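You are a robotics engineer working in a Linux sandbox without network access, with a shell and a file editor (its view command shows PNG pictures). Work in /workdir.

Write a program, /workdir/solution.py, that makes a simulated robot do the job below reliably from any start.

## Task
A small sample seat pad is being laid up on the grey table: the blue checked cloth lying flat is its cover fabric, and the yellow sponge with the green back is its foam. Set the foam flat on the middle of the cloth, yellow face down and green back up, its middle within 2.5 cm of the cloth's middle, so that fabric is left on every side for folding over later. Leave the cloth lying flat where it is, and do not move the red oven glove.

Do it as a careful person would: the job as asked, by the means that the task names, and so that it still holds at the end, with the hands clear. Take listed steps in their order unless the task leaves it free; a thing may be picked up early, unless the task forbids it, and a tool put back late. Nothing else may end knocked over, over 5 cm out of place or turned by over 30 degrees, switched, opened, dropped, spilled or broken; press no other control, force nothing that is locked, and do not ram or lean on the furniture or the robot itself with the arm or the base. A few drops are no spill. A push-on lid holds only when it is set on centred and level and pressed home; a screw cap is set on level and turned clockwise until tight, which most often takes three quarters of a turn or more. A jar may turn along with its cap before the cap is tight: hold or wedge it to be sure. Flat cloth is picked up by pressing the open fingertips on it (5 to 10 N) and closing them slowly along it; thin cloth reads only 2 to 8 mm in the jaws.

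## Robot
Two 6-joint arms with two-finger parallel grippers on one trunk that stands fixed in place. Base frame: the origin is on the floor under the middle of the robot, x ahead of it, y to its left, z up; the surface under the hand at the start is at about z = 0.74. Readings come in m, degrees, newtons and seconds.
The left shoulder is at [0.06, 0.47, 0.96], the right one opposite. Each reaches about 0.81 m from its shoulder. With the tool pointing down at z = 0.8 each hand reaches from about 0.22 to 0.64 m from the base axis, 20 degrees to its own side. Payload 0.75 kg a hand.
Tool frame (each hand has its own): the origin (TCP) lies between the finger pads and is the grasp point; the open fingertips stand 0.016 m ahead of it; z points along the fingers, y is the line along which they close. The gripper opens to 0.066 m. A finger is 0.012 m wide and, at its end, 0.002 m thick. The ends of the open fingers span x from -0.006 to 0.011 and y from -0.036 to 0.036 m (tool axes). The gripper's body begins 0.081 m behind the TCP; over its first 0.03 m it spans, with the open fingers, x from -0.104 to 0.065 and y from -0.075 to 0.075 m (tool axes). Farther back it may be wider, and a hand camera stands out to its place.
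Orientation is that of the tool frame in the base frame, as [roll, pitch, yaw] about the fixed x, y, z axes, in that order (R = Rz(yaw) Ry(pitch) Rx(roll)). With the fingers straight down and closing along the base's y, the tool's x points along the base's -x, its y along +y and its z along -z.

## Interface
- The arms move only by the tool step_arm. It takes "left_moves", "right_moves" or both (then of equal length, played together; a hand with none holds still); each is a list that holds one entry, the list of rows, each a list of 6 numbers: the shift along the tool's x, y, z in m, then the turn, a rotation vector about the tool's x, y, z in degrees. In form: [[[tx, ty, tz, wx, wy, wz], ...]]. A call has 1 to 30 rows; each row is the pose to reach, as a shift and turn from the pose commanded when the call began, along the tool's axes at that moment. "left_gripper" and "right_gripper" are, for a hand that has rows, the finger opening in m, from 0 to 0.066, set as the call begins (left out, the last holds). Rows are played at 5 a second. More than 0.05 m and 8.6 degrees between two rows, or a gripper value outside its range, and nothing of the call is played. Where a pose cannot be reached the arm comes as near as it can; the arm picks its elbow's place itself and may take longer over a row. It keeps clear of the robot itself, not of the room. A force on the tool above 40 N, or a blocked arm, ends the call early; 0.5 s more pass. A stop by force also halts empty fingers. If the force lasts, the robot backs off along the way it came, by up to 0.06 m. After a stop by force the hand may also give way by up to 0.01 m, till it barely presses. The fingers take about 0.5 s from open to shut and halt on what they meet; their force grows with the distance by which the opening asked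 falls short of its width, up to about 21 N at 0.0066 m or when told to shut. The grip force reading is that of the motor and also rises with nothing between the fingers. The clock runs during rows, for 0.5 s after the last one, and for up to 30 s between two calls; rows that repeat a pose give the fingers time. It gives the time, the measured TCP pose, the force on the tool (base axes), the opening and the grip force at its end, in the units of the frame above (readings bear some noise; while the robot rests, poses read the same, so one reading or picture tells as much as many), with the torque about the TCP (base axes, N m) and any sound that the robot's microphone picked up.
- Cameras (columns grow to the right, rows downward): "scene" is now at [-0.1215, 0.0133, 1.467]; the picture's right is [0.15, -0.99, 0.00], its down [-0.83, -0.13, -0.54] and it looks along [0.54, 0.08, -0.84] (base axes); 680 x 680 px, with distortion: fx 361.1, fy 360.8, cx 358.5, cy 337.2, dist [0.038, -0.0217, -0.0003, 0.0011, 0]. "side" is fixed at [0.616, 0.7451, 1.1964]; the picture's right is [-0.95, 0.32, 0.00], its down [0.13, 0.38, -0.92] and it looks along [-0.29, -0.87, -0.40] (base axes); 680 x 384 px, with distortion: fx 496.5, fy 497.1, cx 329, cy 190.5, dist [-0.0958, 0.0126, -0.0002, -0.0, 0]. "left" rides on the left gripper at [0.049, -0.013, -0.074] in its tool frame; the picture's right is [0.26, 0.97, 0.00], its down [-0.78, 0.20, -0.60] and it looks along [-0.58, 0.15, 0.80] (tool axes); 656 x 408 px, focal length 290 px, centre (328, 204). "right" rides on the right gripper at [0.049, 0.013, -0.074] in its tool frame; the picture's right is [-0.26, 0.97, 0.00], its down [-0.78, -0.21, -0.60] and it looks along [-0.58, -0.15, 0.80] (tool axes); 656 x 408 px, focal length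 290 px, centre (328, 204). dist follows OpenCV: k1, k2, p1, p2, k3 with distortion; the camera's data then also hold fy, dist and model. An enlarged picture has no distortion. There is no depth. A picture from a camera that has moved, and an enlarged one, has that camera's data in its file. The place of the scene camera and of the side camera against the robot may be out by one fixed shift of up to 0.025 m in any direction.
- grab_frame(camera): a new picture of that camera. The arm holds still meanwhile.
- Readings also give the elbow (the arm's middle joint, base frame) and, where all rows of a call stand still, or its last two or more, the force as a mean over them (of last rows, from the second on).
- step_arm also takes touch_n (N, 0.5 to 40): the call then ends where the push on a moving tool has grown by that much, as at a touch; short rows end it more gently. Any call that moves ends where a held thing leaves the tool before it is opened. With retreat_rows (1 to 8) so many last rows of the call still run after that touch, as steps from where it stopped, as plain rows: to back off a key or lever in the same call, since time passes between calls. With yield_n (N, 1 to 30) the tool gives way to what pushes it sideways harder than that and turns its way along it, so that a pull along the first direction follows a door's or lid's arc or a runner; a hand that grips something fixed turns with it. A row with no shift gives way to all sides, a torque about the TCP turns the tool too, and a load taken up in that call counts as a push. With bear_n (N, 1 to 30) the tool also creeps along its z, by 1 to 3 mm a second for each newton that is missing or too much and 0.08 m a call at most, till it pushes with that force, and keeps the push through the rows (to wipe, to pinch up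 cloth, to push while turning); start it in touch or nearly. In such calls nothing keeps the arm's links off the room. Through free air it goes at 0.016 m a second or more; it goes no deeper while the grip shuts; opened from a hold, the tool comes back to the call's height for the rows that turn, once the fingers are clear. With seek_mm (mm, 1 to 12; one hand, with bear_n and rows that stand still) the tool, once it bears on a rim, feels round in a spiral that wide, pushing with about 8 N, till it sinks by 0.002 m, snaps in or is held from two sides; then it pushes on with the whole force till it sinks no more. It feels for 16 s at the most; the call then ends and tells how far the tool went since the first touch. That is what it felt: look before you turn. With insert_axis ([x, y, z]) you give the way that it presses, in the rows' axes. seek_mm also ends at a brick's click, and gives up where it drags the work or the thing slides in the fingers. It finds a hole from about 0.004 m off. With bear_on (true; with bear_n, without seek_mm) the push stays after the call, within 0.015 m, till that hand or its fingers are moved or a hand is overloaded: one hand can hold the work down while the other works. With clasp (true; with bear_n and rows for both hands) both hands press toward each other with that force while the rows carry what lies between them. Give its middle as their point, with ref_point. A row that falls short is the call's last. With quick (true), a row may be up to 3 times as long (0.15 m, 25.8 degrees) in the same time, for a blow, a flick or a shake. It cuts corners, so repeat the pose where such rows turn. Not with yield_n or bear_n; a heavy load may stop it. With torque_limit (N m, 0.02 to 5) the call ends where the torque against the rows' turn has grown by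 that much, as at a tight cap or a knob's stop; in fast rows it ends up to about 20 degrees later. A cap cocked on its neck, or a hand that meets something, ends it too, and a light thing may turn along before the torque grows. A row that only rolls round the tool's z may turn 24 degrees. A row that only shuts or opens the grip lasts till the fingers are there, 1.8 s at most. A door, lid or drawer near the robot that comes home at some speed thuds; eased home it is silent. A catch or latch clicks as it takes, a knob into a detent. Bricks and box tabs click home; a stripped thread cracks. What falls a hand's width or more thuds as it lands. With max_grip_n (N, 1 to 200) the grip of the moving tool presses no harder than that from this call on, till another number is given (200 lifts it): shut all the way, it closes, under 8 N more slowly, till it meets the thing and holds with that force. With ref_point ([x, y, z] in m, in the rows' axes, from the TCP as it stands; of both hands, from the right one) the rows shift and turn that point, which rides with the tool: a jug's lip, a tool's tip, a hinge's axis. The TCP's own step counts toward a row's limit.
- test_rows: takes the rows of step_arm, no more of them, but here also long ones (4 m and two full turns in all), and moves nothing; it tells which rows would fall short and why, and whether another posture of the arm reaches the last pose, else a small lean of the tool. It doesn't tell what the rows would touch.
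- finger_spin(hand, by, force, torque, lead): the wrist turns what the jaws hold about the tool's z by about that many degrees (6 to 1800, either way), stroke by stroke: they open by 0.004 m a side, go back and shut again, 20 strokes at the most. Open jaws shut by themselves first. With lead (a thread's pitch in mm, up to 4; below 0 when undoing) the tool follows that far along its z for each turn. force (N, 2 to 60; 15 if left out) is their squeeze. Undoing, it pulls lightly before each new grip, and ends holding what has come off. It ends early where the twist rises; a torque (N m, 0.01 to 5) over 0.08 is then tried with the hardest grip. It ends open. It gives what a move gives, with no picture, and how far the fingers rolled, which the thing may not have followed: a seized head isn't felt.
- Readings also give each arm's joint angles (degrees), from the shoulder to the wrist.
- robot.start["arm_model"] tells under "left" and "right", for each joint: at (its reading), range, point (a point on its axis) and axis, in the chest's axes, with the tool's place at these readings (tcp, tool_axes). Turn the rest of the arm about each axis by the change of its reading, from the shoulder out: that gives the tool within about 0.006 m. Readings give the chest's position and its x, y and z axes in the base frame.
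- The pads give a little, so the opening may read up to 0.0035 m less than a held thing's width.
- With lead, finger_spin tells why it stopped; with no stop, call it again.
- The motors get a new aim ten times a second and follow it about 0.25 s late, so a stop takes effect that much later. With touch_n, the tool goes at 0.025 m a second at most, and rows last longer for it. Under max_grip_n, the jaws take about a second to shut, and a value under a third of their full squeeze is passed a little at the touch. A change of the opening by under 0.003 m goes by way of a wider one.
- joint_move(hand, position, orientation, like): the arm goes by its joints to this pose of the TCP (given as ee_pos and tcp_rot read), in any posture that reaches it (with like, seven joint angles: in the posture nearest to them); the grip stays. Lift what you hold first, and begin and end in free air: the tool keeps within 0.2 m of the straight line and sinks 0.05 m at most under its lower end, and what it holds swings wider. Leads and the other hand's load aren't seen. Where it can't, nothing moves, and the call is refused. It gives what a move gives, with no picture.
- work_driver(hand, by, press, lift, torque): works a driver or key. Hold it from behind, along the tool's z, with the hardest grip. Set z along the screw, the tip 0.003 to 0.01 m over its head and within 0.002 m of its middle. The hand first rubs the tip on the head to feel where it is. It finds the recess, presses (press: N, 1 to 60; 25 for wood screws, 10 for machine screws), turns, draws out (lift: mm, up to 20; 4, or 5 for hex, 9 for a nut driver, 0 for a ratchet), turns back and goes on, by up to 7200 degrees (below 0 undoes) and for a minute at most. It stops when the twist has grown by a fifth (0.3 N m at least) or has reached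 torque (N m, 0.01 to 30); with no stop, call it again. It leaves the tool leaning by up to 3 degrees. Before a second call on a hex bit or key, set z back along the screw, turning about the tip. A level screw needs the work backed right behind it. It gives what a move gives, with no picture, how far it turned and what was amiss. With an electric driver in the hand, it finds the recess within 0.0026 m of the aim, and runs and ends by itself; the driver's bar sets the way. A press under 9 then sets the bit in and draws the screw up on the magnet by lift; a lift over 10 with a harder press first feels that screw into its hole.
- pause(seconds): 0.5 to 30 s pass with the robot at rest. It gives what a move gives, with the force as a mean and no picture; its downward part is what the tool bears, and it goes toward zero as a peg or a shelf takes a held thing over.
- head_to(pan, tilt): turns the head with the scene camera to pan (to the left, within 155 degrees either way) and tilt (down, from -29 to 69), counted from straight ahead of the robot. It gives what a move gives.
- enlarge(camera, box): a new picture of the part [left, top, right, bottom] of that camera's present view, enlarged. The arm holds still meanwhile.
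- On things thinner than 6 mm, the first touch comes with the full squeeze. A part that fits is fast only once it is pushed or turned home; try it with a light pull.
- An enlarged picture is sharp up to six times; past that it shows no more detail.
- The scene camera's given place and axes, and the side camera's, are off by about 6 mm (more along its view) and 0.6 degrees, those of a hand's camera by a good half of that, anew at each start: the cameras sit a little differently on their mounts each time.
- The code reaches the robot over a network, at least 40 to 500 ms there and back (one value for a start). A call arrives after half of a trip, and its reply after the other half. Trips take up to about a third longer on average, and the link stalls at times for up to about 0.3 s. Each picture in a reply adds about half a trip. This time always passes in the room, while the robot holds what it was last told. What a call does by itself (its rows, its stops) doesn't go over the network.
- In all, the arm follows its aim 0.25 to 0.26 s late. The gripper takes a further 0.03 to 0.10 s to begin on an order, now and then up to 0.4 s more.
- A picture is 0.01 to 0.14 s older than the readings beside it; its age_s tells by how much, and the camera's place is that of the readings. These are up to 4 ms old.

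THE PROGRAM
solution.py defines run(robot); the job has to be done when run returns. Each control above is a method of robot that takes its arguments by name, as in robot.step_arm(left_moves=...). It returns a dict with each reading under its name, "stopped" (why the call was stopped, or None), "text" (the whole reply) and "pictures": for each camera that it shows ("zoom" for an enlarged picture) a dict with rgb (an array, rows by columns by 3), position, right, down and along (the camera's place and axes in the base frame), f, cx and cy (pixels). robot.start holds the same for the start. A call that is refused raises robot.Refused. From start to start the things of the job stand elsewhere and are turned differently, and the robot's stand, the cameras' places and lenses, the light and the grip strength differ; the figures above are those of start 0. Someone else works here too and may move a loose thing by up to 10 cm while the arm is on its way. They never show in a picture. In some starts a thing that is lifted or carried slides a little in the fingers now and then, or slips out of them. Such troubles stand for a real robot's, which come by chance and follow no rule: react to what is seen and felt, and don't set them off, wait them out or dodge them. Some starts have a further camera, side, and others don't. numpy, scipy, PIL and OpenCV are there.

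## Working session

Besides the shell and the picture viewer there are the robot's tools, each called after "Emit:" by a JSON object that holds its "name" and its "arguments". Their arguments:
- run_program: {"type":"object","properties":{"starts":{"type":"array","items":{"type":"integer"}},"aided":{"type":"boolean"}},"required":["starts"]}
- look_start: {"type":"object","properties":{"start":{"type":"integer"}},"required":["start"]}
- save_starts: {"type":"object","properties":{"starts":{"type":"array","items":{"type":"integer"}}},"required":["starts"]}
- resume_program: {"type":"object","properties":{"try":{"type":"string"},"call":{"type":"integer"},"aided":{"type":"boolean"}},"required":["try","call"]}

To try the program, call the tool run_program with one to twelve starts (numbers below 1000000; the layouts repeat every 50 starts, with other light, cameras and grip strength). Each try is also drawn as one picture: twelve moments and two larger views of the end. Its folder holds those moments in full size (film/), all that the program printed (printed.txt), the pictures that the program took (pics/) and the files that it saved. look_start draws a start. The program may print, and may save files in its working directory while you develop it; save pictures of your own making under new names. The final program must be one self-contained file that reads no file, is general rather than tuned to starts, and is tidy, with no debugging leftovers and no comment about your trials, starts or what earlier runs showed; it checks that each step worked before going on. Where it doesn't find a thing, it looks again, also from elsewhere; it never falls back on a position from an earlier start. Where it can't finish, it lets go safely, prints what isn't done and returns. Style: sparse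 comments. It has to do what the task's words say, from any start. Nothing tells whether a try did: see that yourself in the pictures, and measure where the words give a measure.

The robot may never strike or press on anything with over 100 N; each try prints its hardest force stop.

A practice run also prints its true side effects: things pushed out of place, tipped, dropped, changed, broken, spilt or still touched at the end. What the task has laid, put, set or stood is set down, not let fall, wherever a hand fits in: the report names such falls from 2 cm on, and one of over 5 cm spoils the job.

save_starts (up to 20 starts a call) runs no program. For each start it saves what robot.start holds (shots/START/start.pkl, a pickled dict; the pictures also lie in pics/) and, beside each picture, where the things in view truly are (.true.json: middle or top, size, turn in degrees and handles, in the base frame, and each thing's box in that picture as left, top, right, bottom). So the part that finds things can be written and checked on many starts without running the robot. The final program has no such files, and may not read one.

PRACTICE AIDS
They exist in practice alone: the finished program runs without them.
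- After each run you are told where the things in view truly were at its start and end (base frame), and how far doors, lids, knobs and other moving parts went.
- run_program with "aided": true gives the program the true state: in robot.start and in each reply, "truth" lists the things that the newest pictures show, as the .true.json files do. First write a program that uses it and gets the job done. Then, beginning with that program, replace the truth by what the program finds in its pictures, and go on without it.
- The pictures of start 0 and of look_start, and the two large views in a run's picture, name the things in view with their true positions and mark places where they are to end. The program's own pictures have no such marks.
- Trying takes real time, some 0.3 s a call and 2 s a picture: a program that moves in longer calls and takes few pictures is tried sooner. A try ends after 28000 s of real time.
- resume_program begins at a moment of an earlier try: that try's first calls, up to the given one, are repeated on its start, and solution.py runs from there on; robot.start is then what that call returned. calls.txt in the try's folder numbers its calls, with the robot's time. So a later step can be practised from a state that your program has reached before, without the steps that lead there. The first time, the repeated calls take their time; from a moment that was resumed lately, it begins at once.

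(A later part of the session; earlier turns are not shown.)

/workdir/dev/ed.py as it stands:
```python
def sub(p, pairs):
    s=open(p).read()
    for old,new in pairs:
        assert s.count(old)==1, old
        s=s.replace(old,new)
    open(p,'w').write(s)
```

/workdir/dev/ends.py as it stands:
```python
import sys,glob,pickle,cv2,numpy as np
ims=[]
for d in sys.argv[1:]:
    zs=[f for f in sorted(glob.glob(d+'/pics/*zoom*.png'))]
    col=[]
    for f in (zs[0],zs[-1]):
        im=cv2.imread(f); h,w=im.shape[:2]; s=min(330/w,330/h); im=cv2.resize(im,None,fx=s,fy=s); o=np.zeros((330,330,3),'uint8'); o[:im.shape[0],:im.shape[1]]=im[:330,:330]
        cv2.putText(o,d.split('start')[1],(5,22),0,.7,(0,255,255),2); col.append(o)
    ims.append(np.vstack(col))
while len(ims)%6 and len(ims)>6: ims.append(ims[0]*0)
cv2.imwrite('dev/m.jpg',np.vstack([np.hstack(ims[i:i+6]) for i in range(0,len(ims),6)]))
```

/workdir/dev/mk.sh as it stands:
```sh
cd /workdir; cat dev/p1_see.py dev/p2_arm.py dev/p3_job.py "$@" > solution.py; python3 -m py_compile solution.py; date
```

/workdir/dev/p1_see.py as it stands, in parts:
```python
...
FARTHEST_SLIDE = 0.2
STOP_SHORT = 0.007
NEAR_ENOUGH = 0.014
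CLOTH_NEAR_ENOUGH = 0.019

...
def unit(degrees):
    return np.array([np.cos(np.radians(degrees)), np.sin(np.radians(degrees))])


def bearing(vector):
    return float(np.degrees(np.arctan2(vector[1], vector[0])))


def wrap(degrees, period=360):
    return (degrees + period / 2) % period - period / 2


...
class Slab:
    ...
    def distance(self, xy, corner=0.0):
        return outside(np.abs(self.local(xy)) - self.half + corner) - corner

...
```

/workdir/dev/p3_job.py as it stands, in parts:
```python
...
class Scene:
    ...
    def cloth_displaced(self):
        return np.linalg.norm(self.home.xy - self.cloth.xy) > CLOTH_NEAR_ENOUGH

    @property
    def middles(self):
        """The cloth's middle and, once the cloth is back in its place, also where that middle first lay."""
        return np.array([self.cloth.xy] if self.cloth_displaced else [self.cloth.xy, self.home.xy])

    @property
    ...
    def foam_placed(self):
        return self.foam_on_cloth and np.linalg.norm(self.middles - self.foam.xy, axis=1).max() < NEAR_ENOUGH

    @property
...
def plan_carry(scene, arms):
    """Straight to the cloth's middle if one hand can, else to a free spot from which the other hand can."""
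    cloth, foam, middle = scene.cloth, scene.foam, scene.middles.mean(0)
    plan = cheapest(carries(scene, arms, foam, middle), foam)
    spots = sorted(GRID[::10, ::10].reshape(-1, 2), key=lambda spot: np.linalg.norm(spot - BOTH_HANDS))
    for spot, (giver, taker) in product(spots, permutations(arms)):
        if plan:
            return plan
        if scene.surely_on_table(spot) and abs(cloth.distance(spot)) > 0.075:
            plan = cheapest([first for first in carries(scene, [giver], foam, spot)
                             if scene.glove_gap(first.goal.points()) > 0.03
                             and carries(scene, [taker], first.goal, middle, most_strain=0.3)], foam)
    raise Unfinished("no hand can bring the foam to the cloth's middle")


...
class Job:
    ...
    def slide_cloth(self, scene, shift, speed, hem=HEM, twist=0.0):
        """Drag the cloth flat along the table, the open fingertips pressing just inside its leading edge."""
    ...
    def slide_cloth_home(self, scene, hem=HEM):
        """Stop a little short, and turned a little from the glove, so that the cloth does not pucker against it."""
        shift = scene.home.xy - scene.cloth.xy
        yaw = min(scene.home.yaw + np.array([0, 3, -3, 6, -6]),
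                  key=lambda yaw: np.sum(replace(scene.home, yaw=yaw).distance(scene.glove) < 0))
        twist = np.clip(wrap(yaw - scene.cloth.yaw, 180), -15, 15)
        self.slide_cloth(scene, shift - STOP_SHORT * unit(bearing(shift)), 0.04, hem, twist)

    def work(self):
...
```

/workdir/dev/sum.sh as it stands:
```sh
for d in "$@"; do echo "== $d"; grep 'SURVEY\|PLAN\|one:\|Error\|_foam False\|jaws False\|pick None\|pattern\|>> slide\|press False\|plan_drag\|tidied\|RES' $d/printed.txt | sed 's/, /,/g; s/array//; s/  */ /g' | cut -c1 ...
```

View /workdir/dev/m.jpg

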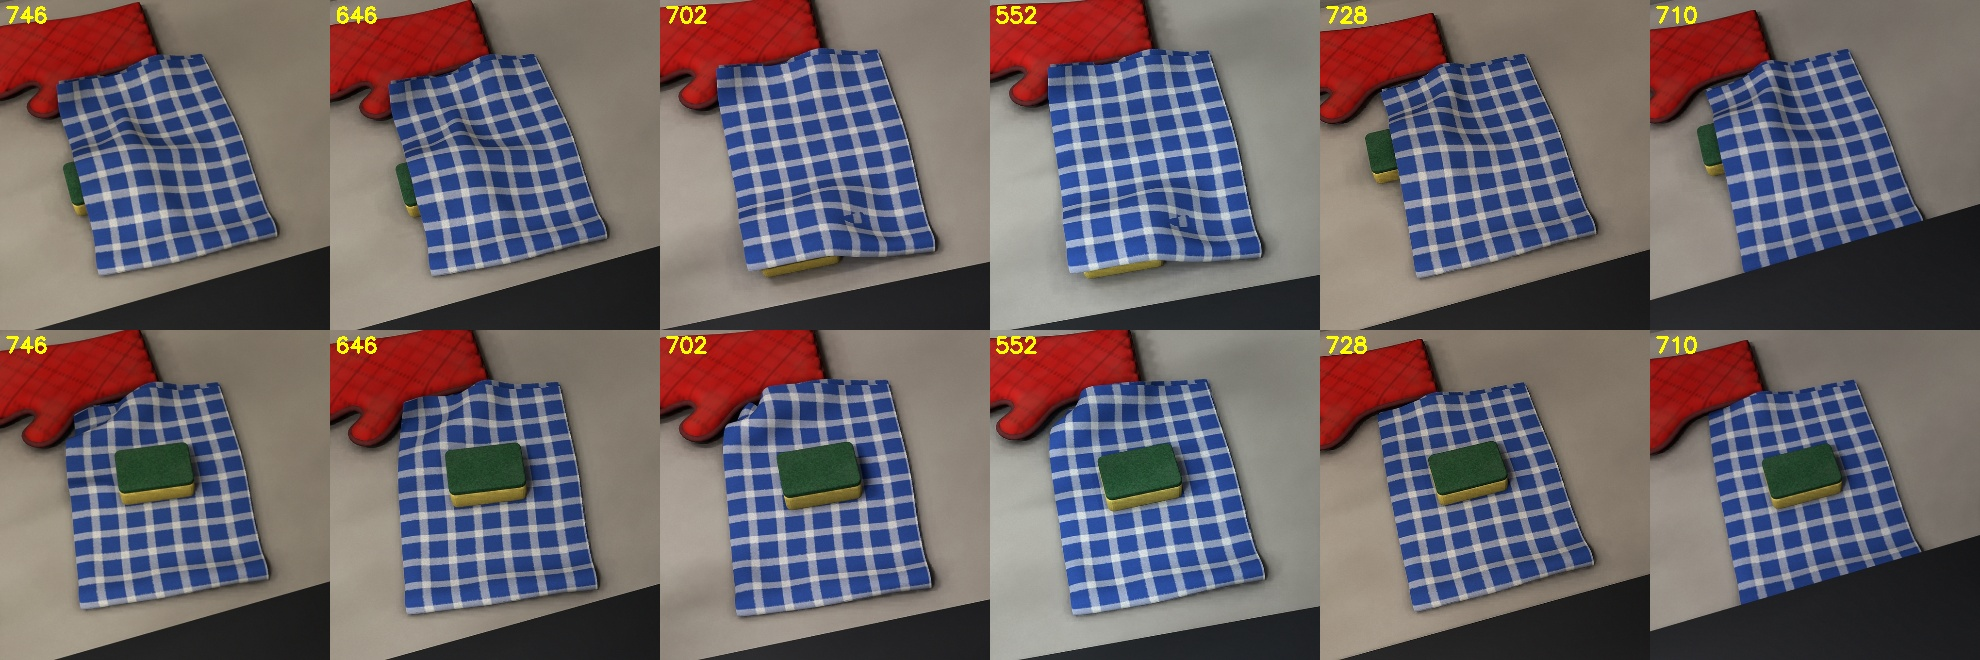

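```bash
cd /workdir/dev && cat > /tmp/e.py <<'EOF'
import sys; sys.path.insert(0,'/workdir/dev')
from ed import sub
sub('/workdir/dev/p3_job.py',[('''        """Stop a little short, and turned a little from the glove, so that the cloth does not pucker against it."""
        shift = scene.home.xy - scene.cloth.xy
        yaw = min(scene.home.yaw + np.array([0, 3, -3, 6, -6]),
                  key=lambda yaw: np.sum(replace(scene.home, yaw=yaw).distance(scene.glove) < 0))
        twist = np.clip(wrap(yaw - scene.cloth.yaw, 180), -15, 15)
        self.slide_cloth(scene, shift - STOP_SHORT * unit(bearing(shift)), 0.04, hem, twist)
''','''        """Keep a little off the glove, so that the cloth does not pucker against it."""
        cloth, home = scene.cloth, scene.home
        places = [replace(home, xy=home.xy + off * unit(way), yaw=home.yaw + twist)
                  for off, twist, way in product((0, LEEWAY / 2, LEEWAY), (0, 5, -5), range(0, 360, 20))]
        goal = max(places, key=lambda place: place.distance(scene.glove).min(initial=0.01))
        self.slide_cloth(scene, goal.xy - cloth.xy, 0.04, hem, np.clip(wrap(goal.yaw - cloth.yaw, 180), -15, 15))
''')])
sub('/workdir/dev/p1_see.py',[('STOP_SHORT = 0.007','LEEWAY = 0.014'),('CLOTH_NEAR_ENOUGH = 0.019','CLOTH_NEAR_ENOUGH = 0.021')])
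EOF
python3 /tmp/e.py; cd /workdir; cat dev/spy.py dev/spy2.py dev/quiet.py; sh dev/mk.sh dev/spy.py dev/spy2.py dev/quiet.py
```

```text
# ---------------- dev only ----------------
import pickle as _pk, time as _time
np.set_printoptions(precision=4, suppress=True, linewidth=220)


class Spy:
    def __init__(s, robot):
        s.r = robot; s.start = robot.start; s.Refused = robot.Refused; s.n = 0; s.truth = {}; s.last = {k: v for k, v in robot.start.items() if k != 'pictures'}
        s.note(robot.start)
    def note(s, rep):
        for x in rep.get('truth') or []: s.truth[x['name']] = x
    def tr(s):
        o = ''
        if 'sponge' in s.truth:
            t = s.truth['sponge']; c = np.array(t['corners']); e = max((c[1] - c[0], c[2] - c[1]), key=lambda v: np.hypot(*v[:2]))
            o += f" | S{t['centre']} yaw{bearing(e) % 180:.0f} top{t['top_z']}"
        if 'tea towel' in s.truth:
            t = s.truth['tea towel']; o += f" C{t['centre']} top{t['top_z']} open{t['lies_open']}"
        return o
    def peek(s, p, half=0.12, cam='side'):
        pic = s.start['pictures'].get(cam)
        if pic is None: return
        d = np.array(p) - pic['position']; z = d @ pic['along']; u = np.array([d @ pic['right'], d @ pic['down']]) / z * pic['f'] + [pic['cx'], pic['cy']]; h = half / z * pic['f']
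        H, W = pic['rgb'].shape[:2]
        try: s.enlarge(camera=cam, box=[int(max(0, u[0] - h)), int(max(0, u[1] - h * H / W)), int(min(W, u[0] + h)), int(min(H, u[1] + h * H / W))])
        except Exception as e: print('peek', e)
    def __getattr__(s, name):
        f = getattr(s.r, name)
        def g(**kw):
            s.n += 1
            rep = f(**kw); s.note(rep); s.last.update({k: v for k, v in rep.items() if k != 'pictures'})
            o = f"  #{s.n} {name}"
            if name == 'step_arm':
                o = f"  #{s.n} t{rep['time_s']}"
                for h in ('left', 'right'):
                    if h + '_moves' in kw:
                        o += f" {h[0]} n{len(kw[h + '_moves'][0])} p{rep[h + '_ee_pos']} r{rep[h + '_tcp_rot']} F{rep[h + '_ft_force']} w{rep[h + '_gripper_width']} g{rep[h + '_gripper_force']}"
            if name == 'test_rows': o += ' ' + rep['text'][:150]
            if rep.get('pictures'):
                _pk.dump(dict(s.last, pictures=rep['pictures']), open(f"c{s.n:03d}_{kw.get('camera')}.pkl", 'wb')); o += ' ' + str(kw.get('camera'))
            print((o + s.tr()).replace(', ', ','), rep['stopped'] or '')
            return rep
        return g


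def _trace(owner, name, args=False):
    f = owner[name] if isinstance(owner, dict) else getattr(owner, name)
    def fmt(r):
        if isinstance(r, Slab): return f"<{r.xy} yaw{r.yaw:.1f} top{r.top:.4f}>"
        if isinstance(r, tuple): return '(' + ' '.join(map(fmt, r)) + ')'
        if isinstance(r, np.ndarray) and r.shape == (3, 3): return 'rv' + str(turn_vector(r).round(1))
        if isinstance(r, np.ndarray) and r.size > 12: return 'arr'
        if isinstance(r, Arm): return r.name
        if isinstance(r, (float, np.floating)): return f"{r:.4f}"
        return str(r) if r is None or isinstance(r, (int, bool, np.bool_, np.ndarray, str)) else type(r).__name__
    def g(*a, **k):
        if args: print('>>', name, fmt(a))
        r = f(*a, **k); print('  =', name, fmt(r)); return r
    if isinstance(owner, dict): owner[name] = g
    else: setattr(owner, name, g)


for _n in ('fit_foam', 'camera_shift', 'pattern_match', 'plan_drag'):
    _trace(globals(), _n)


for _n in ('carry', 'draw_out', 'pick', 'slide_cloth', 'give_up'):
    _trace(Job, _n, True)
for _n in ('sees_foam_in_jaws', 'holds_foam', 'press'):
    _trace(Arm, _n)
def _plan(name):
    f = globals()[name]
    def g(*a, **k):
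        t = _time.process_time(); p = f(*a, **k)
        print('PLAN', name, p and (p.grip.arm.name, round(bearing(p.grip.pose(a[0].foam)[1][:, 0])), p.grip.tilt, p.goal.xy, round(wrap(p.goal.yaw - a[0].foam.yaw)), round(p.cost)), f'cpu {_time.process_time() - t:.1f}'); return p
    globals()[name] = g
_plan('plan_carry'); _plan('plan_draw')
_sv = Job.survey
def _sv2(s, *a, **k):
    c = _sv(s, *a, **k); t = getattr(s.robot, 'truth', {})
    print('SURVEY', 'cloth', c.cloth.xy, round(c.cloth.yaw, 1), (c.cloth.half * 1000).round(), 'rel', c.foam and ((c.foam.xy - c.cloth.xy) * 1000).round(1), 'bare', round(c.bare, 2), 'true', 'sponge' in t and (np.subtract(t['sponge']['centre'], t['tea towel']['centre']) * 1000).round(), s.robot.tr()); return c
Job.survey = _sv2
_mv = Arm.move
def _mv2(s, p, *a, **k):
    r = _mv(s, p, *a, **k); print('     move err mm', ((s.position - p) * 1000).round(1)); return r
Arm.move = _mv2
_run = run
def run(robot):
    _run(Spy(robot))
_run2 = run
def run(robot):
    _run2(robot); print(' ' * 2600 + '.')
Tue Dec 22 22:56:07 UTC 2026
```

Emit:
{"name": "run_program", "arguments": {"starts": [746,646,702,552,728,710,725], "aided": true}}

```text
start 746: the program ran to its end; ended at 110 s after 73 calls; force stops 0; side effects: none; picture: runs/046_start746/film.png
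truly, at the start (base frame, m): sponge middle [0.395, -0.017, 0.756]; staff table top [0.48, -0.175, 0.74], turned 90.0 degrees; tea towel middle [0.419, -0.099, 0.751], its own corners [[0.585, -0.206, 0.741], [0.583, -0.201, 0.743], [0.577, -0.203, 0.744], [0.572, -0.203, 0.746]], 24% lying open; oven glove middle [0.618, 0.007, 0.754], turned 90.0 degrees
truly, at the end (base frame, m): sponge middle [0.416, -0.099, 0.76]; staff table top [0.48, -0.175, 0.74], turned 90.0 degrees; tea towel middle [0.407, -0.103, 0.743], its own corners [[0.554, -0.241, 0.741], [0.553, -0.237, 0.743], [0.546, -0.238, 0.744], [0.54, -0.237, 0.746]], 25% lying open
                                                                                                                                                                                                                                                                                                                                                                                                                                                                                                                                                                                                                                                                                                                                                                                                                                                                                                                                                                                                                                                                                                                                                                                                                                                                                                                                                                                                                                                                                                                                                                                                                                                                                                                                                                                                      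                                                                                                                                                                                                                                                                                                                                                                                                                                                                                                                                                                                                                                                                                                                                                                                            .

start 646: the program ran to its end; ended at 290 s after 231 calls; force stops 0; side effects: none; picture: runs/046_start646/film.png
truly, at the start (base frame, m): sponge middle [0.395, -0.017, 0.756]; staff table top [0.48, -0.175, 0.74], turned 90.0 degrees; tea towel middle [0.419, -0.099, 0.751], its own corners [[0.585, -0.206, 0.741], [0.583, -0.201, 0.743], [0.577, -0.203, 0.744], [0.572, -0.203, 0.746]], 24% lying open; oven glove middle [0.618, 0.007, 0.754], turned 90.0 degrees
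truly, at the end (base frame, m): sponge middle [0.424, -0.099, 0.76]; staff table top [0.48, -0.175, 0.74], turned 90.0 degrees; tea towel middle [0.405, -0.112, 0.744], its own corners [[0.554, -0.246, 0.741], [0.553, -0.243, 0.743], [0.546, -0.244, 0.744], [0.541, -0.243, 0.746]], 25% lying open
                                                                                                                                                                                                                                                                                                                                                                                                                                                                                                                                                                                                                                                                                                                                                                                                                                                                                                                                                                                                                                                                                                                                                                                                                                                                                                                                                                                                                                                                                                                                                                                                                                                                                                                                                                                                                                                                                                                                                                                                                                                                                                                                                                                   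                                                                                                                                                                                                                                                                                                                                                                                                               .

start 702: the program ran to its end; ended at 130 s after 95 calls; force stops 0; side effects: none; picture: runs/046_start702/film.png
truly, at the start (base frame, m): sponge middle [0.298, 0.003, 0.756]; staff table top [0.48, -0.125, 0.74], turned 90.0 degrees; tea towel middle [0.418, -0.051, 0.751], its own corners [[0.585, -0.16, 0.741], [0.583, -0.156, 0.743], [0.577, -0.158, 0.744], [0.572, -0.157, 0.746]], 25% lying open; oven glove middle [0.618, 0.064, 0.754], turned 90.0 degrees
truly, at the end (base frame, m): sponge middle [0.418, -0.055, 0.76]; staff table top [0.48, -0.125, 0.74], turned 90.0 degrees; tea towel middle [0.415, -0.055, 0.743], its own corners [[0.569, -0.183, 0.741], [0.568, -0.179, 0.743], [0.561, -0.18, 0.744], [0.559, -0.177, 0.746]], 26% lying open
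                                                                                                                                                                                                                                                                                                                                                                                                                                                                                                                                                                                                                                                                                                                                                                                                                                                                                                                                                                                                                                                                                                                                                                                                                                                                                                                                                                                                                                                                                                                                                                                                                                                                                                                                                                                                                                                                                                                                                                                                                                                                                                                                                                                                                                                                                                                                                                                                                                                                                                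                                                                                                  .

start 552: the program ran to its end; ended at 173 s after 123 calls; force stops 0; side effects: none; picture: runs/046_start552/film.png
truly, at the start (base frame, m): sponge middle [0.298, 0.003, 0.756]; staff table top [0.48, -0.125, 0.74], turned 90.0 degrees; tea towel middle [0.418, -0.051, 0.751], its own corners [[0.585, -0.161, 0.741], [0.583, -0.156, 0.743], [0.577, -0.158, 0.744], [0.572, -0.158, 0.746]], 25% lying open; oven glove middle [0.618, 0.064, 0.754], turned 90.0 degrees
truly, at the end (base frame, m): sponge middle [0.42, -0.052, 0.76]; staff table top [0.48, -0.125, 0.74], turned 90.0 degrees; tea towel middle [0.41, -0.065, 0.743], its own corners [[0.584, -0.161, 0.742], [0.581, -0.156, 0.748], [0.575, -0.159, 0.747], [0.571, -0.158, 0.748]], 25% lying open
                                                                                                                                                                                                                                                                                                                                                                                                                                                                                                                                                                                                                                                                                                                                                                                                                                                                                                                                                                                                                                                                                                                                                                                                                                                                                                                                                                                                                                                                                                                                                     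                                                                                                                                                                                                                                                                                                                                                                                                                                                                                                                                                                                                                                                                                                                                                                                                                                                                                                                                                                                                                                             .

start 728: the program ran to its end; ended at 145 s after 105 calls; force stops 0; side effects: none; picture: runs/046_start728/film.png
truly, at the start (base frame, m): sponge middle [0.446, 0.0, 0.756]; staff table top [0.48, -0.175, 0.74], turned 90.0 degrees; tea towel middle [0.421, -0.099, 0.749], its own corners [[0.588, -0.209, 0.741], [0.586, -0.204, 0.743], [0.58, -0.206, 0.744], [0.575, -0.206, 0.746]], 25% lying open; oven glove middle [0.618, 0.057, 0.754], turned 90.0 degrees
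truly, at the end (base frame, m): sponge middle [0.419, -0.105, 0.76]; staff table top [0.48, -0.175, 0.74], turned 90.0 degrees; tea towel middle [0.412, -0.111, 0.743], its own corners [[0.578, -0.224, 0.741], [0.577, -0.221, 0.743], [0.57, -0.222, 0.744], [0.565, -0.222, 0.746]], 25% lying open
                                                                                                                                                                                                                                                                                                                                                                                                                                                                                                                                                                                                                                                                                                                                                                                                                                                                                                                                                                                                                                                                                                                                                                                                                                                                                                                                                                                                                                                                                                                                                                                                                                                                                                                                                                                                                                                                                                                                                                                                                                                                                                                                                                                    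                                                                                                                                                                                                                                                                                                                                                                                                              .

start 710: the program ran to its end; ended at 112 s after 98 calls; force stops 0; side effects: none; picture: runs/046_start710/film.png
truly, at the start (base frame, m): sponge middle [0.404, -0.01, 0.756]; staff table top [0.43, -0.175, 0.74], turned 90.0 degrees; tea towel middle [0.371, -0.099, 0.749], its own corners [[0.538, -0.208, 0.741], [0.536, -0.204, 0.743], [0.53, -0.205, 0.744], [0.525, -0.205, 0.746]], 25% lying open; oven glove middle [0.568, 0.059, 0.754], turned 90.0 degrees
truly, at the end (base frame, m): sponge middle [0.37, -0.101, 0.76]; staff table top [0.43, -0.175, 0.74], turned 90.0 degrees; tea towel middle [0.364, -0.115, 0.743], its own corners [[0.531, -0.226, 0.741], [0.529, -0.222, 0.743], [0.523, -0.224, 0.744], [0.518, -0.224, 0.746]], 26% lying open
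                                                                                                                                                                                                                                                                                                                                                                                                                                                                                                                                                                                                                                                                                                                                                                                                                                                                                                                                                                                                                                                                                                                                                                                                                                                                                                                                                                                                                                                                                                                                                                                                                                                                                                                                                                                                                                                                                                                                                                                                                                                                                                                                                                                                                                                                                                                                                                                                                                                                                                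                                                                                                  .

start 725: the program ran to its end; ended at 136 s after 119 calls; force stops 0; side effects: none; picture: runs/046_start725/film.png
truly, at the start (base frame, m): sponge middle [0.289, 0.223, 0.756]; staff table top [0.428, 0.18, 0.74], turned 135.0 degrees; tea towel middle [0.332, 0.192, 0.752], its own corners [[0.526, 0.23, 0.741], [0.521, 0.232, 0.743], [0.517, 0.226, 0.744], [0.514, 0.223, 0.746]], 25% lying open; oven glove middle [0.356, 0.448, 0.754], turned 135.0 degrees
truly, at the end (base frame, m): sponge middle [0.329, 0.188, 0.76]; staff table top [0.428, 0.18, 0.74], turned 135.0 degrees; oven glove middle [0.356, 0.448, 0.754], turned 135.0 degrees; tea towel middle [0.325, 0.181, 0.743], its own corners [[0.519, 0.233, 0.741], [0.515, 0.234, 0.743], [0.511, 0.228, 0.744], [0.508, 0.225, 0.746]], 26% lying open
                                                                                                                                                                                                                                                                                                                                                                                                                                                                                                                                                                                                                                                                                                                                                                                                                                                                                                                                                                                                                                                                                                                                                                                                                                                                                                                                                                                                                                                                                               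                                                                                                                                                                                                                                                                                                                                                                                                                                                                                                                                                                                                                                                                                                                                                                                                                                                                                                                                                                                                                                                                                                   .
```

```bash
cd /workdir && python3 dev/ends.py runs/046_start746 runs/046_start646 runs/046_start702 runs/046_start552 runs/046_start728 runs/046_start710; sh dev/sum.sh runs/046_start646 runs/046_start552 runs/046_start702 runs/046_start746
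```

```text
== runs/046_start646
SURVEY cloth [ 0.4461 -0.1025] -0.8 [165. 113.] rel [-30.5 77.1] bare 0.13 true [-24. 82. 5.] | S[0.395,-0.017,0.756] yaw90 top0.772 C[0.419,-0.099,0.751] top0.785 open0.24
>> slide_cloth (Job Scene [-0.0006 -0.044 ])
 = plan_drag (right -90.7609 0)
SURVEY cloth [ 0.4479 -0.138 ] -1.9 [164. 116.] rel [-27.5 98.1] bare 0.4 true [-21. 104. 7.] | S[0.4,-0.031,0.756] yaw86 top0.772 C[0.421,-0.135,0.749] top0.783 open0.25
PLAN plan_draw None cpu 0.1
>> slide_cloth (Job Scene [-0.001 -0.03 ])
 = plan_drag (right -91.9015 0)
SURVEY cloth [ 0.4488 -0.1635] -2.3 [163. 116.] rel [-42.3 111.3] bare 0.54 true [-37. 116. 8.] | S[0.386,-0.044,0.756] yaw111 top0.772 C[0.423,-0.16,0.748] top0.784 open0.25
PLAN plan_draw ('left',66,30,([0.4102,0.0427]),0,4) cpu 0.1
 = pattern_match 0.9858
SURVEY cloth [ 0.4487 -0.1635] -2.2 [163. 116.] rel [-36.3 204.1] bare 1.0 true [-31. 209. 12.] | S[0.392,0.049,0.756] yaw111 top0.772 C[0.423,-0.16,0.744] top0.772 open0.25
PLAN plan_carry ('right',-114,15,([ 0.4487,-0.1635]),-24,74) cpu 0.1
SURVEY cloth [ 0.4459 -0.1648] -1.2 [166. 115.] rel [2.2 0.8] bare 1.0 true [ 7. 4. 17.] | S[0.429,-0.156,0.76] yaw90 top0.776 C[0.422,-0.16,0.743] top0.768 open0.25
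>> slide_cloth (Job Scene [-0.0105 0.0533] 0.0400 0.0250 0.4689)
 = plan_drag (right 281.1544 10)
SURVEY cloth [ 0.4315 -0.1172] -9.4 [164. 113.] rel [1.1 3.5] bare 1.0 true [ 8. 5. 16.] | S[0.413,-0.107,0.76] yaw82 top0.776 C[0.405,-0.112,0.744] top0.775 open0.25
PLAN plan_carry ('right',-143,0,([ 0.4388,-0.1098]),-1,53) cpu 0.1
SURVEY cloth [ 0.4312 -0.1171] -9.4 [164. 113.] rel [12.7 9.6] bare 1.0 true [20. 11. 16.] | S[0.425,-0.101,0.76] yaw83 top0.776 C[0.405,-0.112,0.744] top0.775 open0.25
PLAN plan_carry ('right',-142,0,([ 0.4387,-0.1098]),-2,53) cpu 0.1
SURVEY cloth [ 0.4313 -0.1172] -9.4 [164. 113.] rel [12.7 8.5] bare 1.0 true [20. 12. 16.] | S[0.425,-0.1,0.76] yaw85 top0.776 C[0.405,-0.112,0.744] top0.775 open0.25
PLAN plan_carry ('right',-141,0,([ 0.4387,-0.1098]),-3,54) cpu 0.1
SURVEY cloth [ 0.4315 -0.1171] -9.4 [164. 113.] rel [11.6 13. ] bare 1.0 true [19. 14. 16.] | S[0.424,-0.098,0.76] yaw86 top0.776 C[0.405,-0.112,0.744] top0.775 open0.25
PLAN plan_carry ('right',-140,0,([ 0.4388,-0.1098]),-4,54) cpu 0.1
SURVEY cloth [ 0.4315 -0.1171] -9.4 [164. 113.] rel [12.2 11.2] bare 1.0 true [19. 12. 16.] | S[0.424,-0.1,0.76] yaw82 top0.776 C[0.405,-0.112,0.744] top0.775 open0.25
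PLAN plan_carry ('right',-142,0,([ 0.4388,-0.1098]),-2,53) cpu 0.1
SURVEY cloth [ 0.4316 -0.1173] -9.4 [164. 113.] rel [12.2 9.7] bare 1.0 true [20. 13. 16.] | S[0.425,-0.099,0.76] yaw86 top0.776 C[0.405,-0.112,0.744] top0.775 open0.25
PLAN plan_carry ('right',-139,0,([ 0.4389,-0.1099]),-5,54) cpu 0.1
SURVEY cloth [ 0.4313 -0.1172] -9.4 [164. 113.] rel [13.5 12.4] bare 1.0 true [20. 14. 16.] | S[0.425,-0.098,0.76] yaw84 top0.776 C[0.405,-0.112,0.744] top0.775 open0.25
PLAN plan_carry ('right',-141,0,([ 0.4387,-0.1099]),-3,54) cpu 0.1
Not done: the foam and the cloth did not come to lie in their places.
SURVEY cloth [ 0.4313 -0.1172] -9.4 [164. 113.] rel [12.1 11.8] bare 1.0 true [19. 13. 16.] | S[0.424,-0.099,0.76] yaw84 top0.776 C[0.405,-0.112,0.744] top0.775 open0.25
== runs/046_start552
SURVEY cloth [ 0.3932 -0.0485] -0.6 [160. 111.] rel [-123.5 51. ] bare 0.0 true [-120. 54. 5.] | S[0.298,0.003,0.756] yaw90 top0.772 C[0.418,-0.051,0.751] top0.785 open0.25
>> slide_cloth (Job Scene [-0.0007 -0.0688])
 = plan_drag (right -90.6049 0)
SURVEY cloth [ 0.382 -0.098] 9.4 [154. 112.] rel [-125.6 70.5] bare 0.27 true [-123. 77. 8.] | S[0.285,-0.024,0.756] yaw91 top0.772 C[0.408,-0.101,0.748] top0.785 open0.25
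PLAN plan_draw None cpu 0.1
>> slide_cloth (Job Scene [ 0.0049 -0.0296])
 = plan_drag (right -80.5773 0)
SURVEY cloth [ 0.3806 -0.1202] 13.8 [154. 112.] rel [-131. 77.4] bare 0.41 true [-130. 84. 9.] | S[0.278,-0.04,0.756] yaw94 top0.772 C[0.408,-0.124,0.747] top0.787 open0.25
PLAN plan_draw ('left',50,30,([0.2281,0.0446]),0,8) cpu 0.1
 = pattern_match 0.9416
SURVEY cloth [ 0.373 -0.1226] 14.8 [162. 114.] rel [-152.1 162.5] bare 1.0 true [-155. 167. 13.] | S[0.249,0.042,0.756] yaw96 top0.772 C[0.404,-0.125,0.743] top0.756 open0.26
PLAN plan_carry ('right',-40,0,([ 0.373 ,-0.1226]),9,54) cpu 0.1
SURVEY cloth [ 0.3729 -0.1225] 14.8 [162. 114.] rel [-4.8 -0.5] bare 1.0 true [-4. 0. 17.] | S[0.4,-0.125,0.76] yaw102 top0.776 C[0.404,-0.125,0.743] top0.756 open0.26
>> slide_cloth (Job Scene [0.0071 0.0693] 0.0400 0.0250 -15.0000)
 = plan_drag (left 84.1852 20)
SURVEY cloth [ 0.3794 -0.062 ] 5.8 [161. 113.] rel [-4.8 0.2] bare 1.0 true [-3. 1. 17.] | S[0.407,-0.063,0.76] yaw93 top0.776 C[0.41,-0.064,0.743] top0.769 open0.25
PLAN plan_carry ('right',-131,0,([ 0.3863,-0.0552]),2,54) cpu 0.1
SURVEY cloth [ 0.3795 -0.0621] 5.7 [161. 113.] rel [6.4 7.5] bare 1.0 true [10. 13. 17.] | S[0.42,-0.052,0.76] yaw99 top0.776 C[0.41,-0.065,0.743] top0.769 open0.25
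Done: the foam lies on the middle of the cloth.
== runs/046_start702
SURVEY cloth [ 0.4276 -0.0444] -0.4 [161. 111.] rel [-122.5 49. ] bare 0.0 true [-120. 54. 5.] | S[0.298,0.003,0.756] yaw90 top0.772 C[0.418,-0.051,0.751] top0.785 open0.25
>> slide_cloth (Job Scene [-0.0005 -0.0707])
 = plan_drag (right -90.3848 0)
SURVEY cloth [ 0.4226 -0.1019] 4.5 [154. 112.] rel [-119.5 95.4] bare 0.4 true [-117. 103. 9.] | S[0.297,-0.007,0.756] yaw86 top0.772 C[0.414,-0.11,0.747] top0.787 open0.25
PLAN plan_draw ('left',133,15,([0.296 ,0.0833]),0,0) cpu 0.1
 = pattern_match 0.9505
SURVEY cloth [ 0.4138 -0.1048] 6.5 [162. 113.] rel [-113.6 184.2] bare 1.0 true [-116. 192. 13.] | S[0.294,0.08,0.756] yaw83 top0.772 C[0.41,-0.112,0.743] top0.763 open0.26
PLAN plan_carry ('right',-142,8,([ 0.4138,-0.1048]),13,64) cpu 0.1
SURVEY cloth [ 0.4139 -0.1049] 6.6 [162. 113.] rel [ 0.3 -3.9] bare 1.0 true [ 3. 1. 17.] | S[0.413,-0.111,0.76] yaw98 top0.776 C[0.41,-0.112,0.743] top0.763 open0.26
>> slide_cloth (Job Scene [0.0031 0.0515] 0.0400 0.0250 -6.9357)
 = plan_drag (left 86.5885 30)
SURVEY cloth [ 0.4102 -0.0598] -5.3 [163. 113.] rel [-0.4 -3.9] bare 1.0 true [ 4. 1. 17.] | S[0.409,-0.065,0.76] yaw88 top0.776 C[0.405,-0.066,0.743] top0.768 open0.26
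>> slide_cloth (Job Scene [0.0043 0.0106] 0.0400 0.0250 -0.0528)
 = plan_drag (left 87.7195 20)
SURVEY cloth [ 0.4115 -0.0584] -6.1 [163. 113.] rel [-0.7 -0.5] bare 1.0 true [ 4. 1. 17.] | S[0.41,-0.064,0.76] yaw88 top0.776 C[0.406,-0.065,0.743] top0.766 open0.26
>> slide_cloth (Job Scene [0.0054 0.005 ] 0.0400 0.0250 0.6909)
 = plan_drag (right 222.6569 30)
SURVEY cloth [ 0.4201 -0.0489] -5.8 [162. 113.] rel [-0.7 -1.1] bare 1.0 true [ 3. 0. 17.] | S[0.418,-0.055,0.76] yaw87 top0.776 C[0.415,-0.055,0.743] top0.77 open0.26
Done: the foam lies on the middle of the cloth.
== runs/046_start746
SURVEY cloth [ 0.4309 -0.0905] -0.3 [162. 112.] rel [-29.3 74.8] bare 0.13 true [-24. 82. 5.] | S[0.395,-0.017,0.756] yaw90 top0.772 C[0.419,-0.099,0.751] top0.785 open0.24
>> slide_cloth (Job Scene [-0.0002 -0.0446])
 = plan_drag (right -90.2995 0)
SURVEY cloth [ 0.4319 -0.1265] -0.2 [160. 114.] rel [-32.9 99. ] bare 0.44 true [-27. 107. 7.] | S[0.393,-0.029,0.756] yaw94 top0.772 C[0.42,-0.136,0.749] top0.782 open0.24
PLAN plan_draw ('left',49,22,([0.3994,0.0725]),0,14) cpu 0.1
 = pattern_match 0.9670
SURVEY cloth [ 0.4319 -0.1265] -0.1 [161. 114.] rel [-31.5 195.6] bare 1.0 true [-26. 204. 12.] | S[0.394,0.069,0.756] yaw94 top0.772 C[0.42,-0.135,0.744] top0.769 open0.25
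PLAN plan_carry ('right',-131,22,([ 0.4319,-0.1265]),-4,74) cpu 0.1
SURVEY cloth [ 0.4296 -0.127 ] 1.1 [163. 113.] rel [ 2. -0.3] bare 1.0 true [ 8. 5. 16.] | S[0.427,-0.13,0.76] yaw92 top0.776 C[0.419,-0.135,0.744] top0.767 open0.25
>> slide_cloth (Job Scene [-0.0118 0.0317] 0.0400 0.0250 -6.3926)
 = plan_drag (right 290.4617 10)
SURVEY cloth [ 0.4203 -0.0965] -9.9 [162. 112.] rel [0.1 0.3] bare 1.0 true [ 9. 4. 17.] | S[0.416,-0.099,0.76] yaw80 top0.776 C[0.407,-0.103,0.743] top0.764 open0.25
Done: the foam lies on the middle of the cloth.
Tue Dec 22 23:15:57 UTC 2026
```

View /workdir/dev/m.jpg

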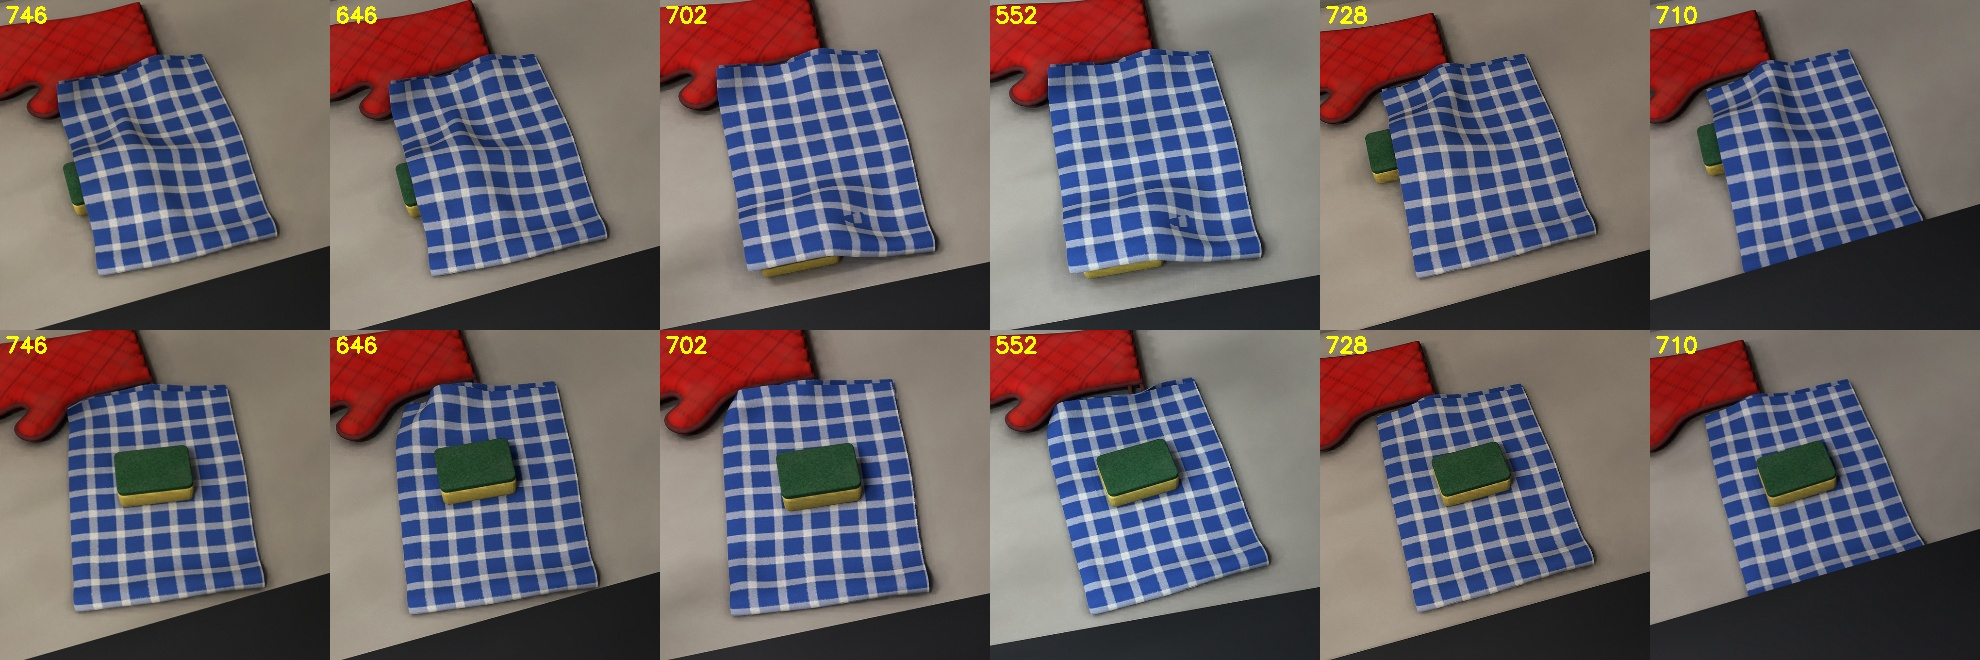

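```bash
cd /workdir/dev && cat > /tmp/e.py <<'EOF'
import sys; sys.path.insert(0,'/workdir/dev')
from ed import sub
sub('/workdir/dev/p3_job.py',[('''    def middles(self):
        """The cloth's middle and, once the cloth is back in its place, also where that middle first lay."""
        return np.array([self.cloth.xy] if self.cloth_displaced else [self.cloth.xy, self.home.xy])
''','''    def aim(self):
        """The cloth's middle; once the cloth is back in its place, a little toward where that middle first lay."""
        return self.cloth.xy if self.cloth_displaced else 0.7 * self.cloth.xy + 0.3 * self.home.xy
'''),
('''        return self.foam_on_cloth and np.linalg.norm(self.middles - self.foam.xy, axis=1).max() < NEAR_ENOUGH
''','''        return (self.foam_on_cloth and np.linalg.norm(self.cloth.xy - self.foam.xy) < NEAR_MIDDLE
                and (self.cloth_displaced or np.linalg.norm(self.home.xy - self.foam.xy) < NEAR_HOME))
'''),
('> CLOTH_NEAR_ENOUGH','> NEAR_HOME'),
('scene.middles.mean(0)','scene.aim')])
sub('/workdir/dev/p1_see.py',[('LEEWAY = 0.014','LEEWAY = 0.012'),('CLOTH_NEAR_ENOUGH = 0.021','NEAR_HOME = 0.02'),('NEAR_ENOUGH = 0.014','NEAR_MIDDLE = 0.014')])
EOF
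python3 /tmp/e.py; cd /workdir; grep -n "NEAR_\|middles" dev/p?_see.py dev/p2_arm.py dev/p3_job.py; sh dev/mk.sh dev/spy.py dev/spy2.py
```

```text
dev/p1_see.py:37:NEAR_MIDDLE = 0.014
dev/p1_see.py:38:NEAR_HOME = 0.02
dev/p3_job.py:18:        return np.linalg.norm(self.home.xy - self.cloth.xy) > NEAR_HOME
dev/p3_job.py:31:        return (self.foam_on_cloth and np.linalg.norm(self.cloth.xy - self.foam.xy) < NEAR_MIDDLE
dev/p3_job.py:32:                and (self.cloth_displaced or np.linalg.norm(self.home.xy - self.foam.xy) < NEAR_HOME))
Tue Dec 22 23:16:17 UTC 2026
```

```bash
cd /workdir; sed -i "s/print(' ' \* 2600 + '.')/print('\\\\n' * 2600 + '.')/" dev/quiet.py; cat dev/quiet.py; sh dev/mk.sh dev/spy.py dev/spy2.py dev/quiet.py
```

```text
_run2 = run
def run(robot):
    _run2(robot); print('\n' * 2600 + '.')
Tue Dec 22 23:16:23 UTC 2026
```

Emit:
{"name": "run_program", "arguments": {"starts": [646,546,396,702,602,352,628,610,625], "aided": true}}

```text
start 646: the program ran to its end; ended at 110 s after 83 calls; force stops 0; side effects: none; picture: runs/047_start646/film.png
truly, at the start (base frame, m): sponge middle [0.395, -0.017, 0.756]; staff table top [0.48, -0.175, 0.74], turned 90.0 degrees; tea towel middle [0.419, -0.099, 0.751], its own corners [[0.585, -0.206, 0.741], [0.583, -0.201, 0.743], [0.577, -0.203, 0.744], [0.572, -0.203, 0.746]], 24% lying open; oven glove middle [0.618, 0.007, 0.754], turned 90.0 degrees
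truly, at the end (base frame, m): sponge middle [0.413, -0.098, 0.76]; staff table top [0.48, -0.175, 0.74], turned 90.0 degrees; tea towel middle [0.405, -0.101, 0.744], its own corners [[0.545, -0.244, 0.741], [0.544, -0.241, 0.743], [0.537, -0.242, 0.744], [0.532, -0.241, 0.746]], 26% lying open



















































































































































































































































































































































































































































































































































































































































































































































































































































































































































































































































































































































































































































































































































































































































































































































































































































































































































































































































































































































































































































































































































































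














































































































































































































































































































































































































.

start 546: the program ran to its end; ended at 101 s after 73 calls; force stops 0; side effects: none; picture: runs/047_start546/film.png
truly, at the start (base frame, m): sponge middle [0.395, -0.017, 0.756]; staff table top [0.48, -0.175, 0.74], turned 90.0 degrees; tea towel middle [0.419, -0.099, 0.751], its own corners [[0.585, -0.206, 0.741], [0.583, -0.201, 0.743], [0.577, -0.203, 0.744], [0.572, -0.203, 0.746]], 24% lying open; oven glove middle [0.618, 0.007, 0.754], turned 90.0 degrees
truly, at the end (base frame, m): sponge middle [0.413, -0.094, 0.76]; staff table top [0.48, -0.175, 0.74], turned 90.0 degrees; tea towel middle [0.405, -0.099, 0.743], its own corners [[0.549, -0.239, 0.741], [0.548, -0.236, 0.743], [0.541, -0.236, 0.744], [0.536, -0.235, 0.746]], 26% lying open






































































































































































































































































































































































































































































































































































































































































































































































































































































































































































































































































































































































































































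



























































































































































































































































































































































































































































































































































































































































































































































































































































































































































































































































































































































































































































































































































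.

start 396: the program ran to its end; ended at 96 s after 73 calls; force stops 0; side effects: none; picture: runs/047_start396/film.png
truly, at the start (base frame, m): sponge middle [0.395, -0.017, 0.756]; staff table top [0.48, -0.175, 0.74], turned 90.0 degrees; tea towel middle [0.419, -0.099, 0.751], its own corners [[0.585, -0.206, 0.741], [0.583, -0.201, 0.743], [0.577, -0.203, 0.744], [0.572, -0.203, 0.746]], 24% lying open; oven glove middle [0.618, 0.007, 0.754], turned 90.0 degrees
truly, at the end (base frame, m): sponge middle [0.421, -0.1, 0.76]; staff table top [0.48, -0.175, 0.74], turned 90.0 degrees; tea towel middle [0.409, -0.105, 0.743], its own corners [[0.56, -0.236, 0.741], [0.559, -0.232, 0.743], [0.552, -0.233, 0.744], [0.547, -0.233, 0.746]], 25% lying open

























































































































































































































































































































































































































































































































































































































































































































































































































































































































































































































































































































































































































































































































































































































































































































































































































































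








































































































































































































































































































































































































































































































































































































































































































































































































































































































































.

start 702: the program ran to its end; ended at 128 s after 95 calls; force stops 0; side effects: none; picture: runs/047_start702/film.png
truly, at the start (base frame, m): sponge middle [0.298, 0.003, 0.756]; staff table top [0.48, -0.125, 0.74], turned 90.0 degrees; tea towel middle [0.418, -0.051, 0.751], its own corners [[0.585, -0.16, 0.741], [0.583, -0.156, 0.743], [0.577, -0.158, 0.744], [0.572, -0.157, 0.746]], 25% lying open; oven glove middle [0.618, 0.064, 0.754], turned 90.0 degrees
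truly, at the end (base frame, m): sponge middle [0.425, -0.043, 0.76]; staff table top [0.48, -0.125, 0.74], turned 90.0 degrees; tea towel middle [0.418, -0.044, 0.744], its own corners [[0.573, -0.169, 0.741], [0.572, -0.165, 0.744], [0.565, -0.167, 0.744], [0.561, -0.165, 0.746]], 25% lying open



















































































































































































































































































































































































































































































































































































































































































































































































































































































































































































































































































































































































































































































































































































































































































































































































































































































































































































































































































































































































































































































































































































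














































































































































































































































































































































































































.

start 602: the program ran to its end; ended at 95 s after 75 calls; force stops 0; side effects: none; picture: runs/047_start602/film.png
truly, at the start (base frame, m): sponge middle [0.298, 0.003, 0.756]; staff table top [0.48, -0.125, 0.74], turned 90.0 degrees; tea towel middle [0.418, -0.051, 0.751], its own corners [[0.585, -0.161, 0.741], [0.583, -0.156, 0.743], [0.577, -0.158, 0.744], [0.572, -0.158, 0.746]], 25% lying open; oven glove middle [0.618, 0.064, 0.754], turned 90.0 degrees
truly, at the end (base frame, m): sponge middle [0.413, -0.054, 0.76]; staff table top [0.48, -0.125, 0.74], turned 90.0 degrees; tea towel middle [0.407, -0.053, 0.743], its own corners [[0.549, -0.193, 0.741], [0.548, -0.189, 0.743], [0.542, -0.19, 0.744], [0.537, -0.189, 0.746]], 26% lying open









































































































































































































































































































































































































































































































































































































































































































































































































































































































































































































































































































































































































































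
























































































































































































































































































































































































































































































































































































































































































































































































































































































































































































































































































































































































































































































































































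.

start 352: the program ran to its end; ended at 86 s after 73 calls; force stops 0; side effects: none; picture: runs/047_start352/film.png
truly, at the start (base frame, m): sponge middle [0.298, 0.003, 0.756]; staff table top [0.48, -0.125, 0.74], turned 90.0 degrees; tea towel middle [0.418, -0.051, 0.751], its own corners [[0.585, -0.161, 0.741], [0.583, -0.156, 0.743], [0.577, -0.158, 0.744], [0.572, -0.158, 0.746]], 25% lying open; oven glove middle [0.618, 0.064, 0.754], turned 90.0 degrees
truly, at the end (base frame, m): sponge middle [0.413, -0.057, 0.76]; staff table top [0.48, -0.125, 0.74], turned 90.0 degrees; tea towel middle [0.407, -0.055, 0.743], its own corners [[0.552, -0.192, 0.741], [0.551, -0.188, 0.743], [0.545, -0.189, 0.744], [0.54, -0.188, 0.746]], 26% lying open
























































































































































































































































































































































































































































































































































































































































































































































































































































































































































































































































































































































































































































































































































































































































































































































































































































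









































































































































































































































































































































































































































































































































































































































































































































































































































































































































.

start 628: the program ran to its end; ended at 101 s after 73 calls; force stops 0; side effects: none; picture: runs/047_start628/film.png
truly, at the start (base frame, m): sponge middle [0.446, 0.0, 0.756]; staff table top [0.48, -0.175, 0.74], turned 90.0 degrees; tea towel middle [0.421, -0.099, 0.749], its own corners [[0.588, -0.208, 0.741], [0.586, -0.204, 0.743], [0.58, -0.206, 0.744], [0.575, -0.205, 0.746]], 25% lying open; oven glove middle [0.618, 0.057, 0.754], turned 90.0 degrees
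truly, at the end (base frame, m): sponge middle [0.411, -0.105, 0.76]; staff table top [0.48, -0.175, 0.74], turned 90.0 degrees; tea towel middle [0.417, -0.11, 0.743], its own corners [[0.582, -0.224, 0.741], [0.58, -0.221, 0.743], [0.574, -0.222, 0.744], [0.568, -0.222, 0.746]], 26% lying open





















































































































































































































































































































































































































































































































































































































































































































































































































































































































































































































































































































































































































































































































































































































































































































































































































































































































































































































































































































































































































































































































































































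












































































































































































































































































































































































































.

start 610: the program ran to its end; ended at 126 s after 102 calls; force stops 0; side effects: none; picture: runs/047_start610/film.png
truly, at the start (base frame, m): sponge middle [0.404, -0.01, 0.756]; staff table top [0.43, -0.175, 0.74], turned 90.0 degrees; tea towel middle [0.371, -0.099, 0.749], its own corners [[0.538, -0.208, 0.741], [0.536, -0.204, 0.743], [0.53, -0.205, 0.744], [0.525, -0.205, 0.746]], 25% lying open; oven glove middle [0.568, 0.059, 0.754], turned 90.0 degrees
truly, at the end (base frame, m): sponge middle [0.362, -0.104, 0.76]; staff table top [0.43, -0.175, 0.74], turned 90.0 degrees; tea towel middle [0.353, -0.109, 0.743], its own corners [[0.508, -0.236, 0.741], [0.507, -0.232, 0.743], [0.5, -0.233, 0.744], [0.495, -0.233, 0.746]], 26% lying open











































































































































































































































































































































































































































































































































































































































































































































































































































































































































































































































































































































































































































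






















































































































































































































































































































































































































































































































































































































































































































































































































































































































































































































































































































































































































































































































































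.

start 625: the program ran to its end; ended at 112 s after 93 calls; force stops 0; side effects: none; picture: runs/047_start625/film.png
truly, at the start (base frame, m): staff table top [0.428, 0.18, 0.74], turned 135.0 degrees; oven glove middle [0.356, 0.448, 0.754], turned 135.0 degrees; tea towel middle [0.332, 0.192, 0.752], its own corners [[0.526, 0.23, 0.741], [0.521, 0.232, 0.743], [0.517, 0.226, 0.744], [0.514, 0.223, 0.746]], 25% lying open
truly, at the end (base frame, m): sponge middle [0.318, 0.187, 0.76]; staff table top [0.428, 0.18, 0.74], turned 135.0 degrees; oven glove middle [0.356, 0.448, 0.754], turned 135.0 degrees; tea towel middle [0.325, 0.184, 0.743], its own corners [[0.519, 0.234, 0.741], [0.515, 0.235, 0.743], [0.512, 0.229, 0.744], [0.509, 0.225, 0.746]], 26% lying open







































































































































































































































































































































































































































































































































































































































































































































































































































































































































































































































































































































































































































































































































































































































































































































































































































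


























































































































































































































































































































































































































































































































































































































































































































































































































































































































































.
```

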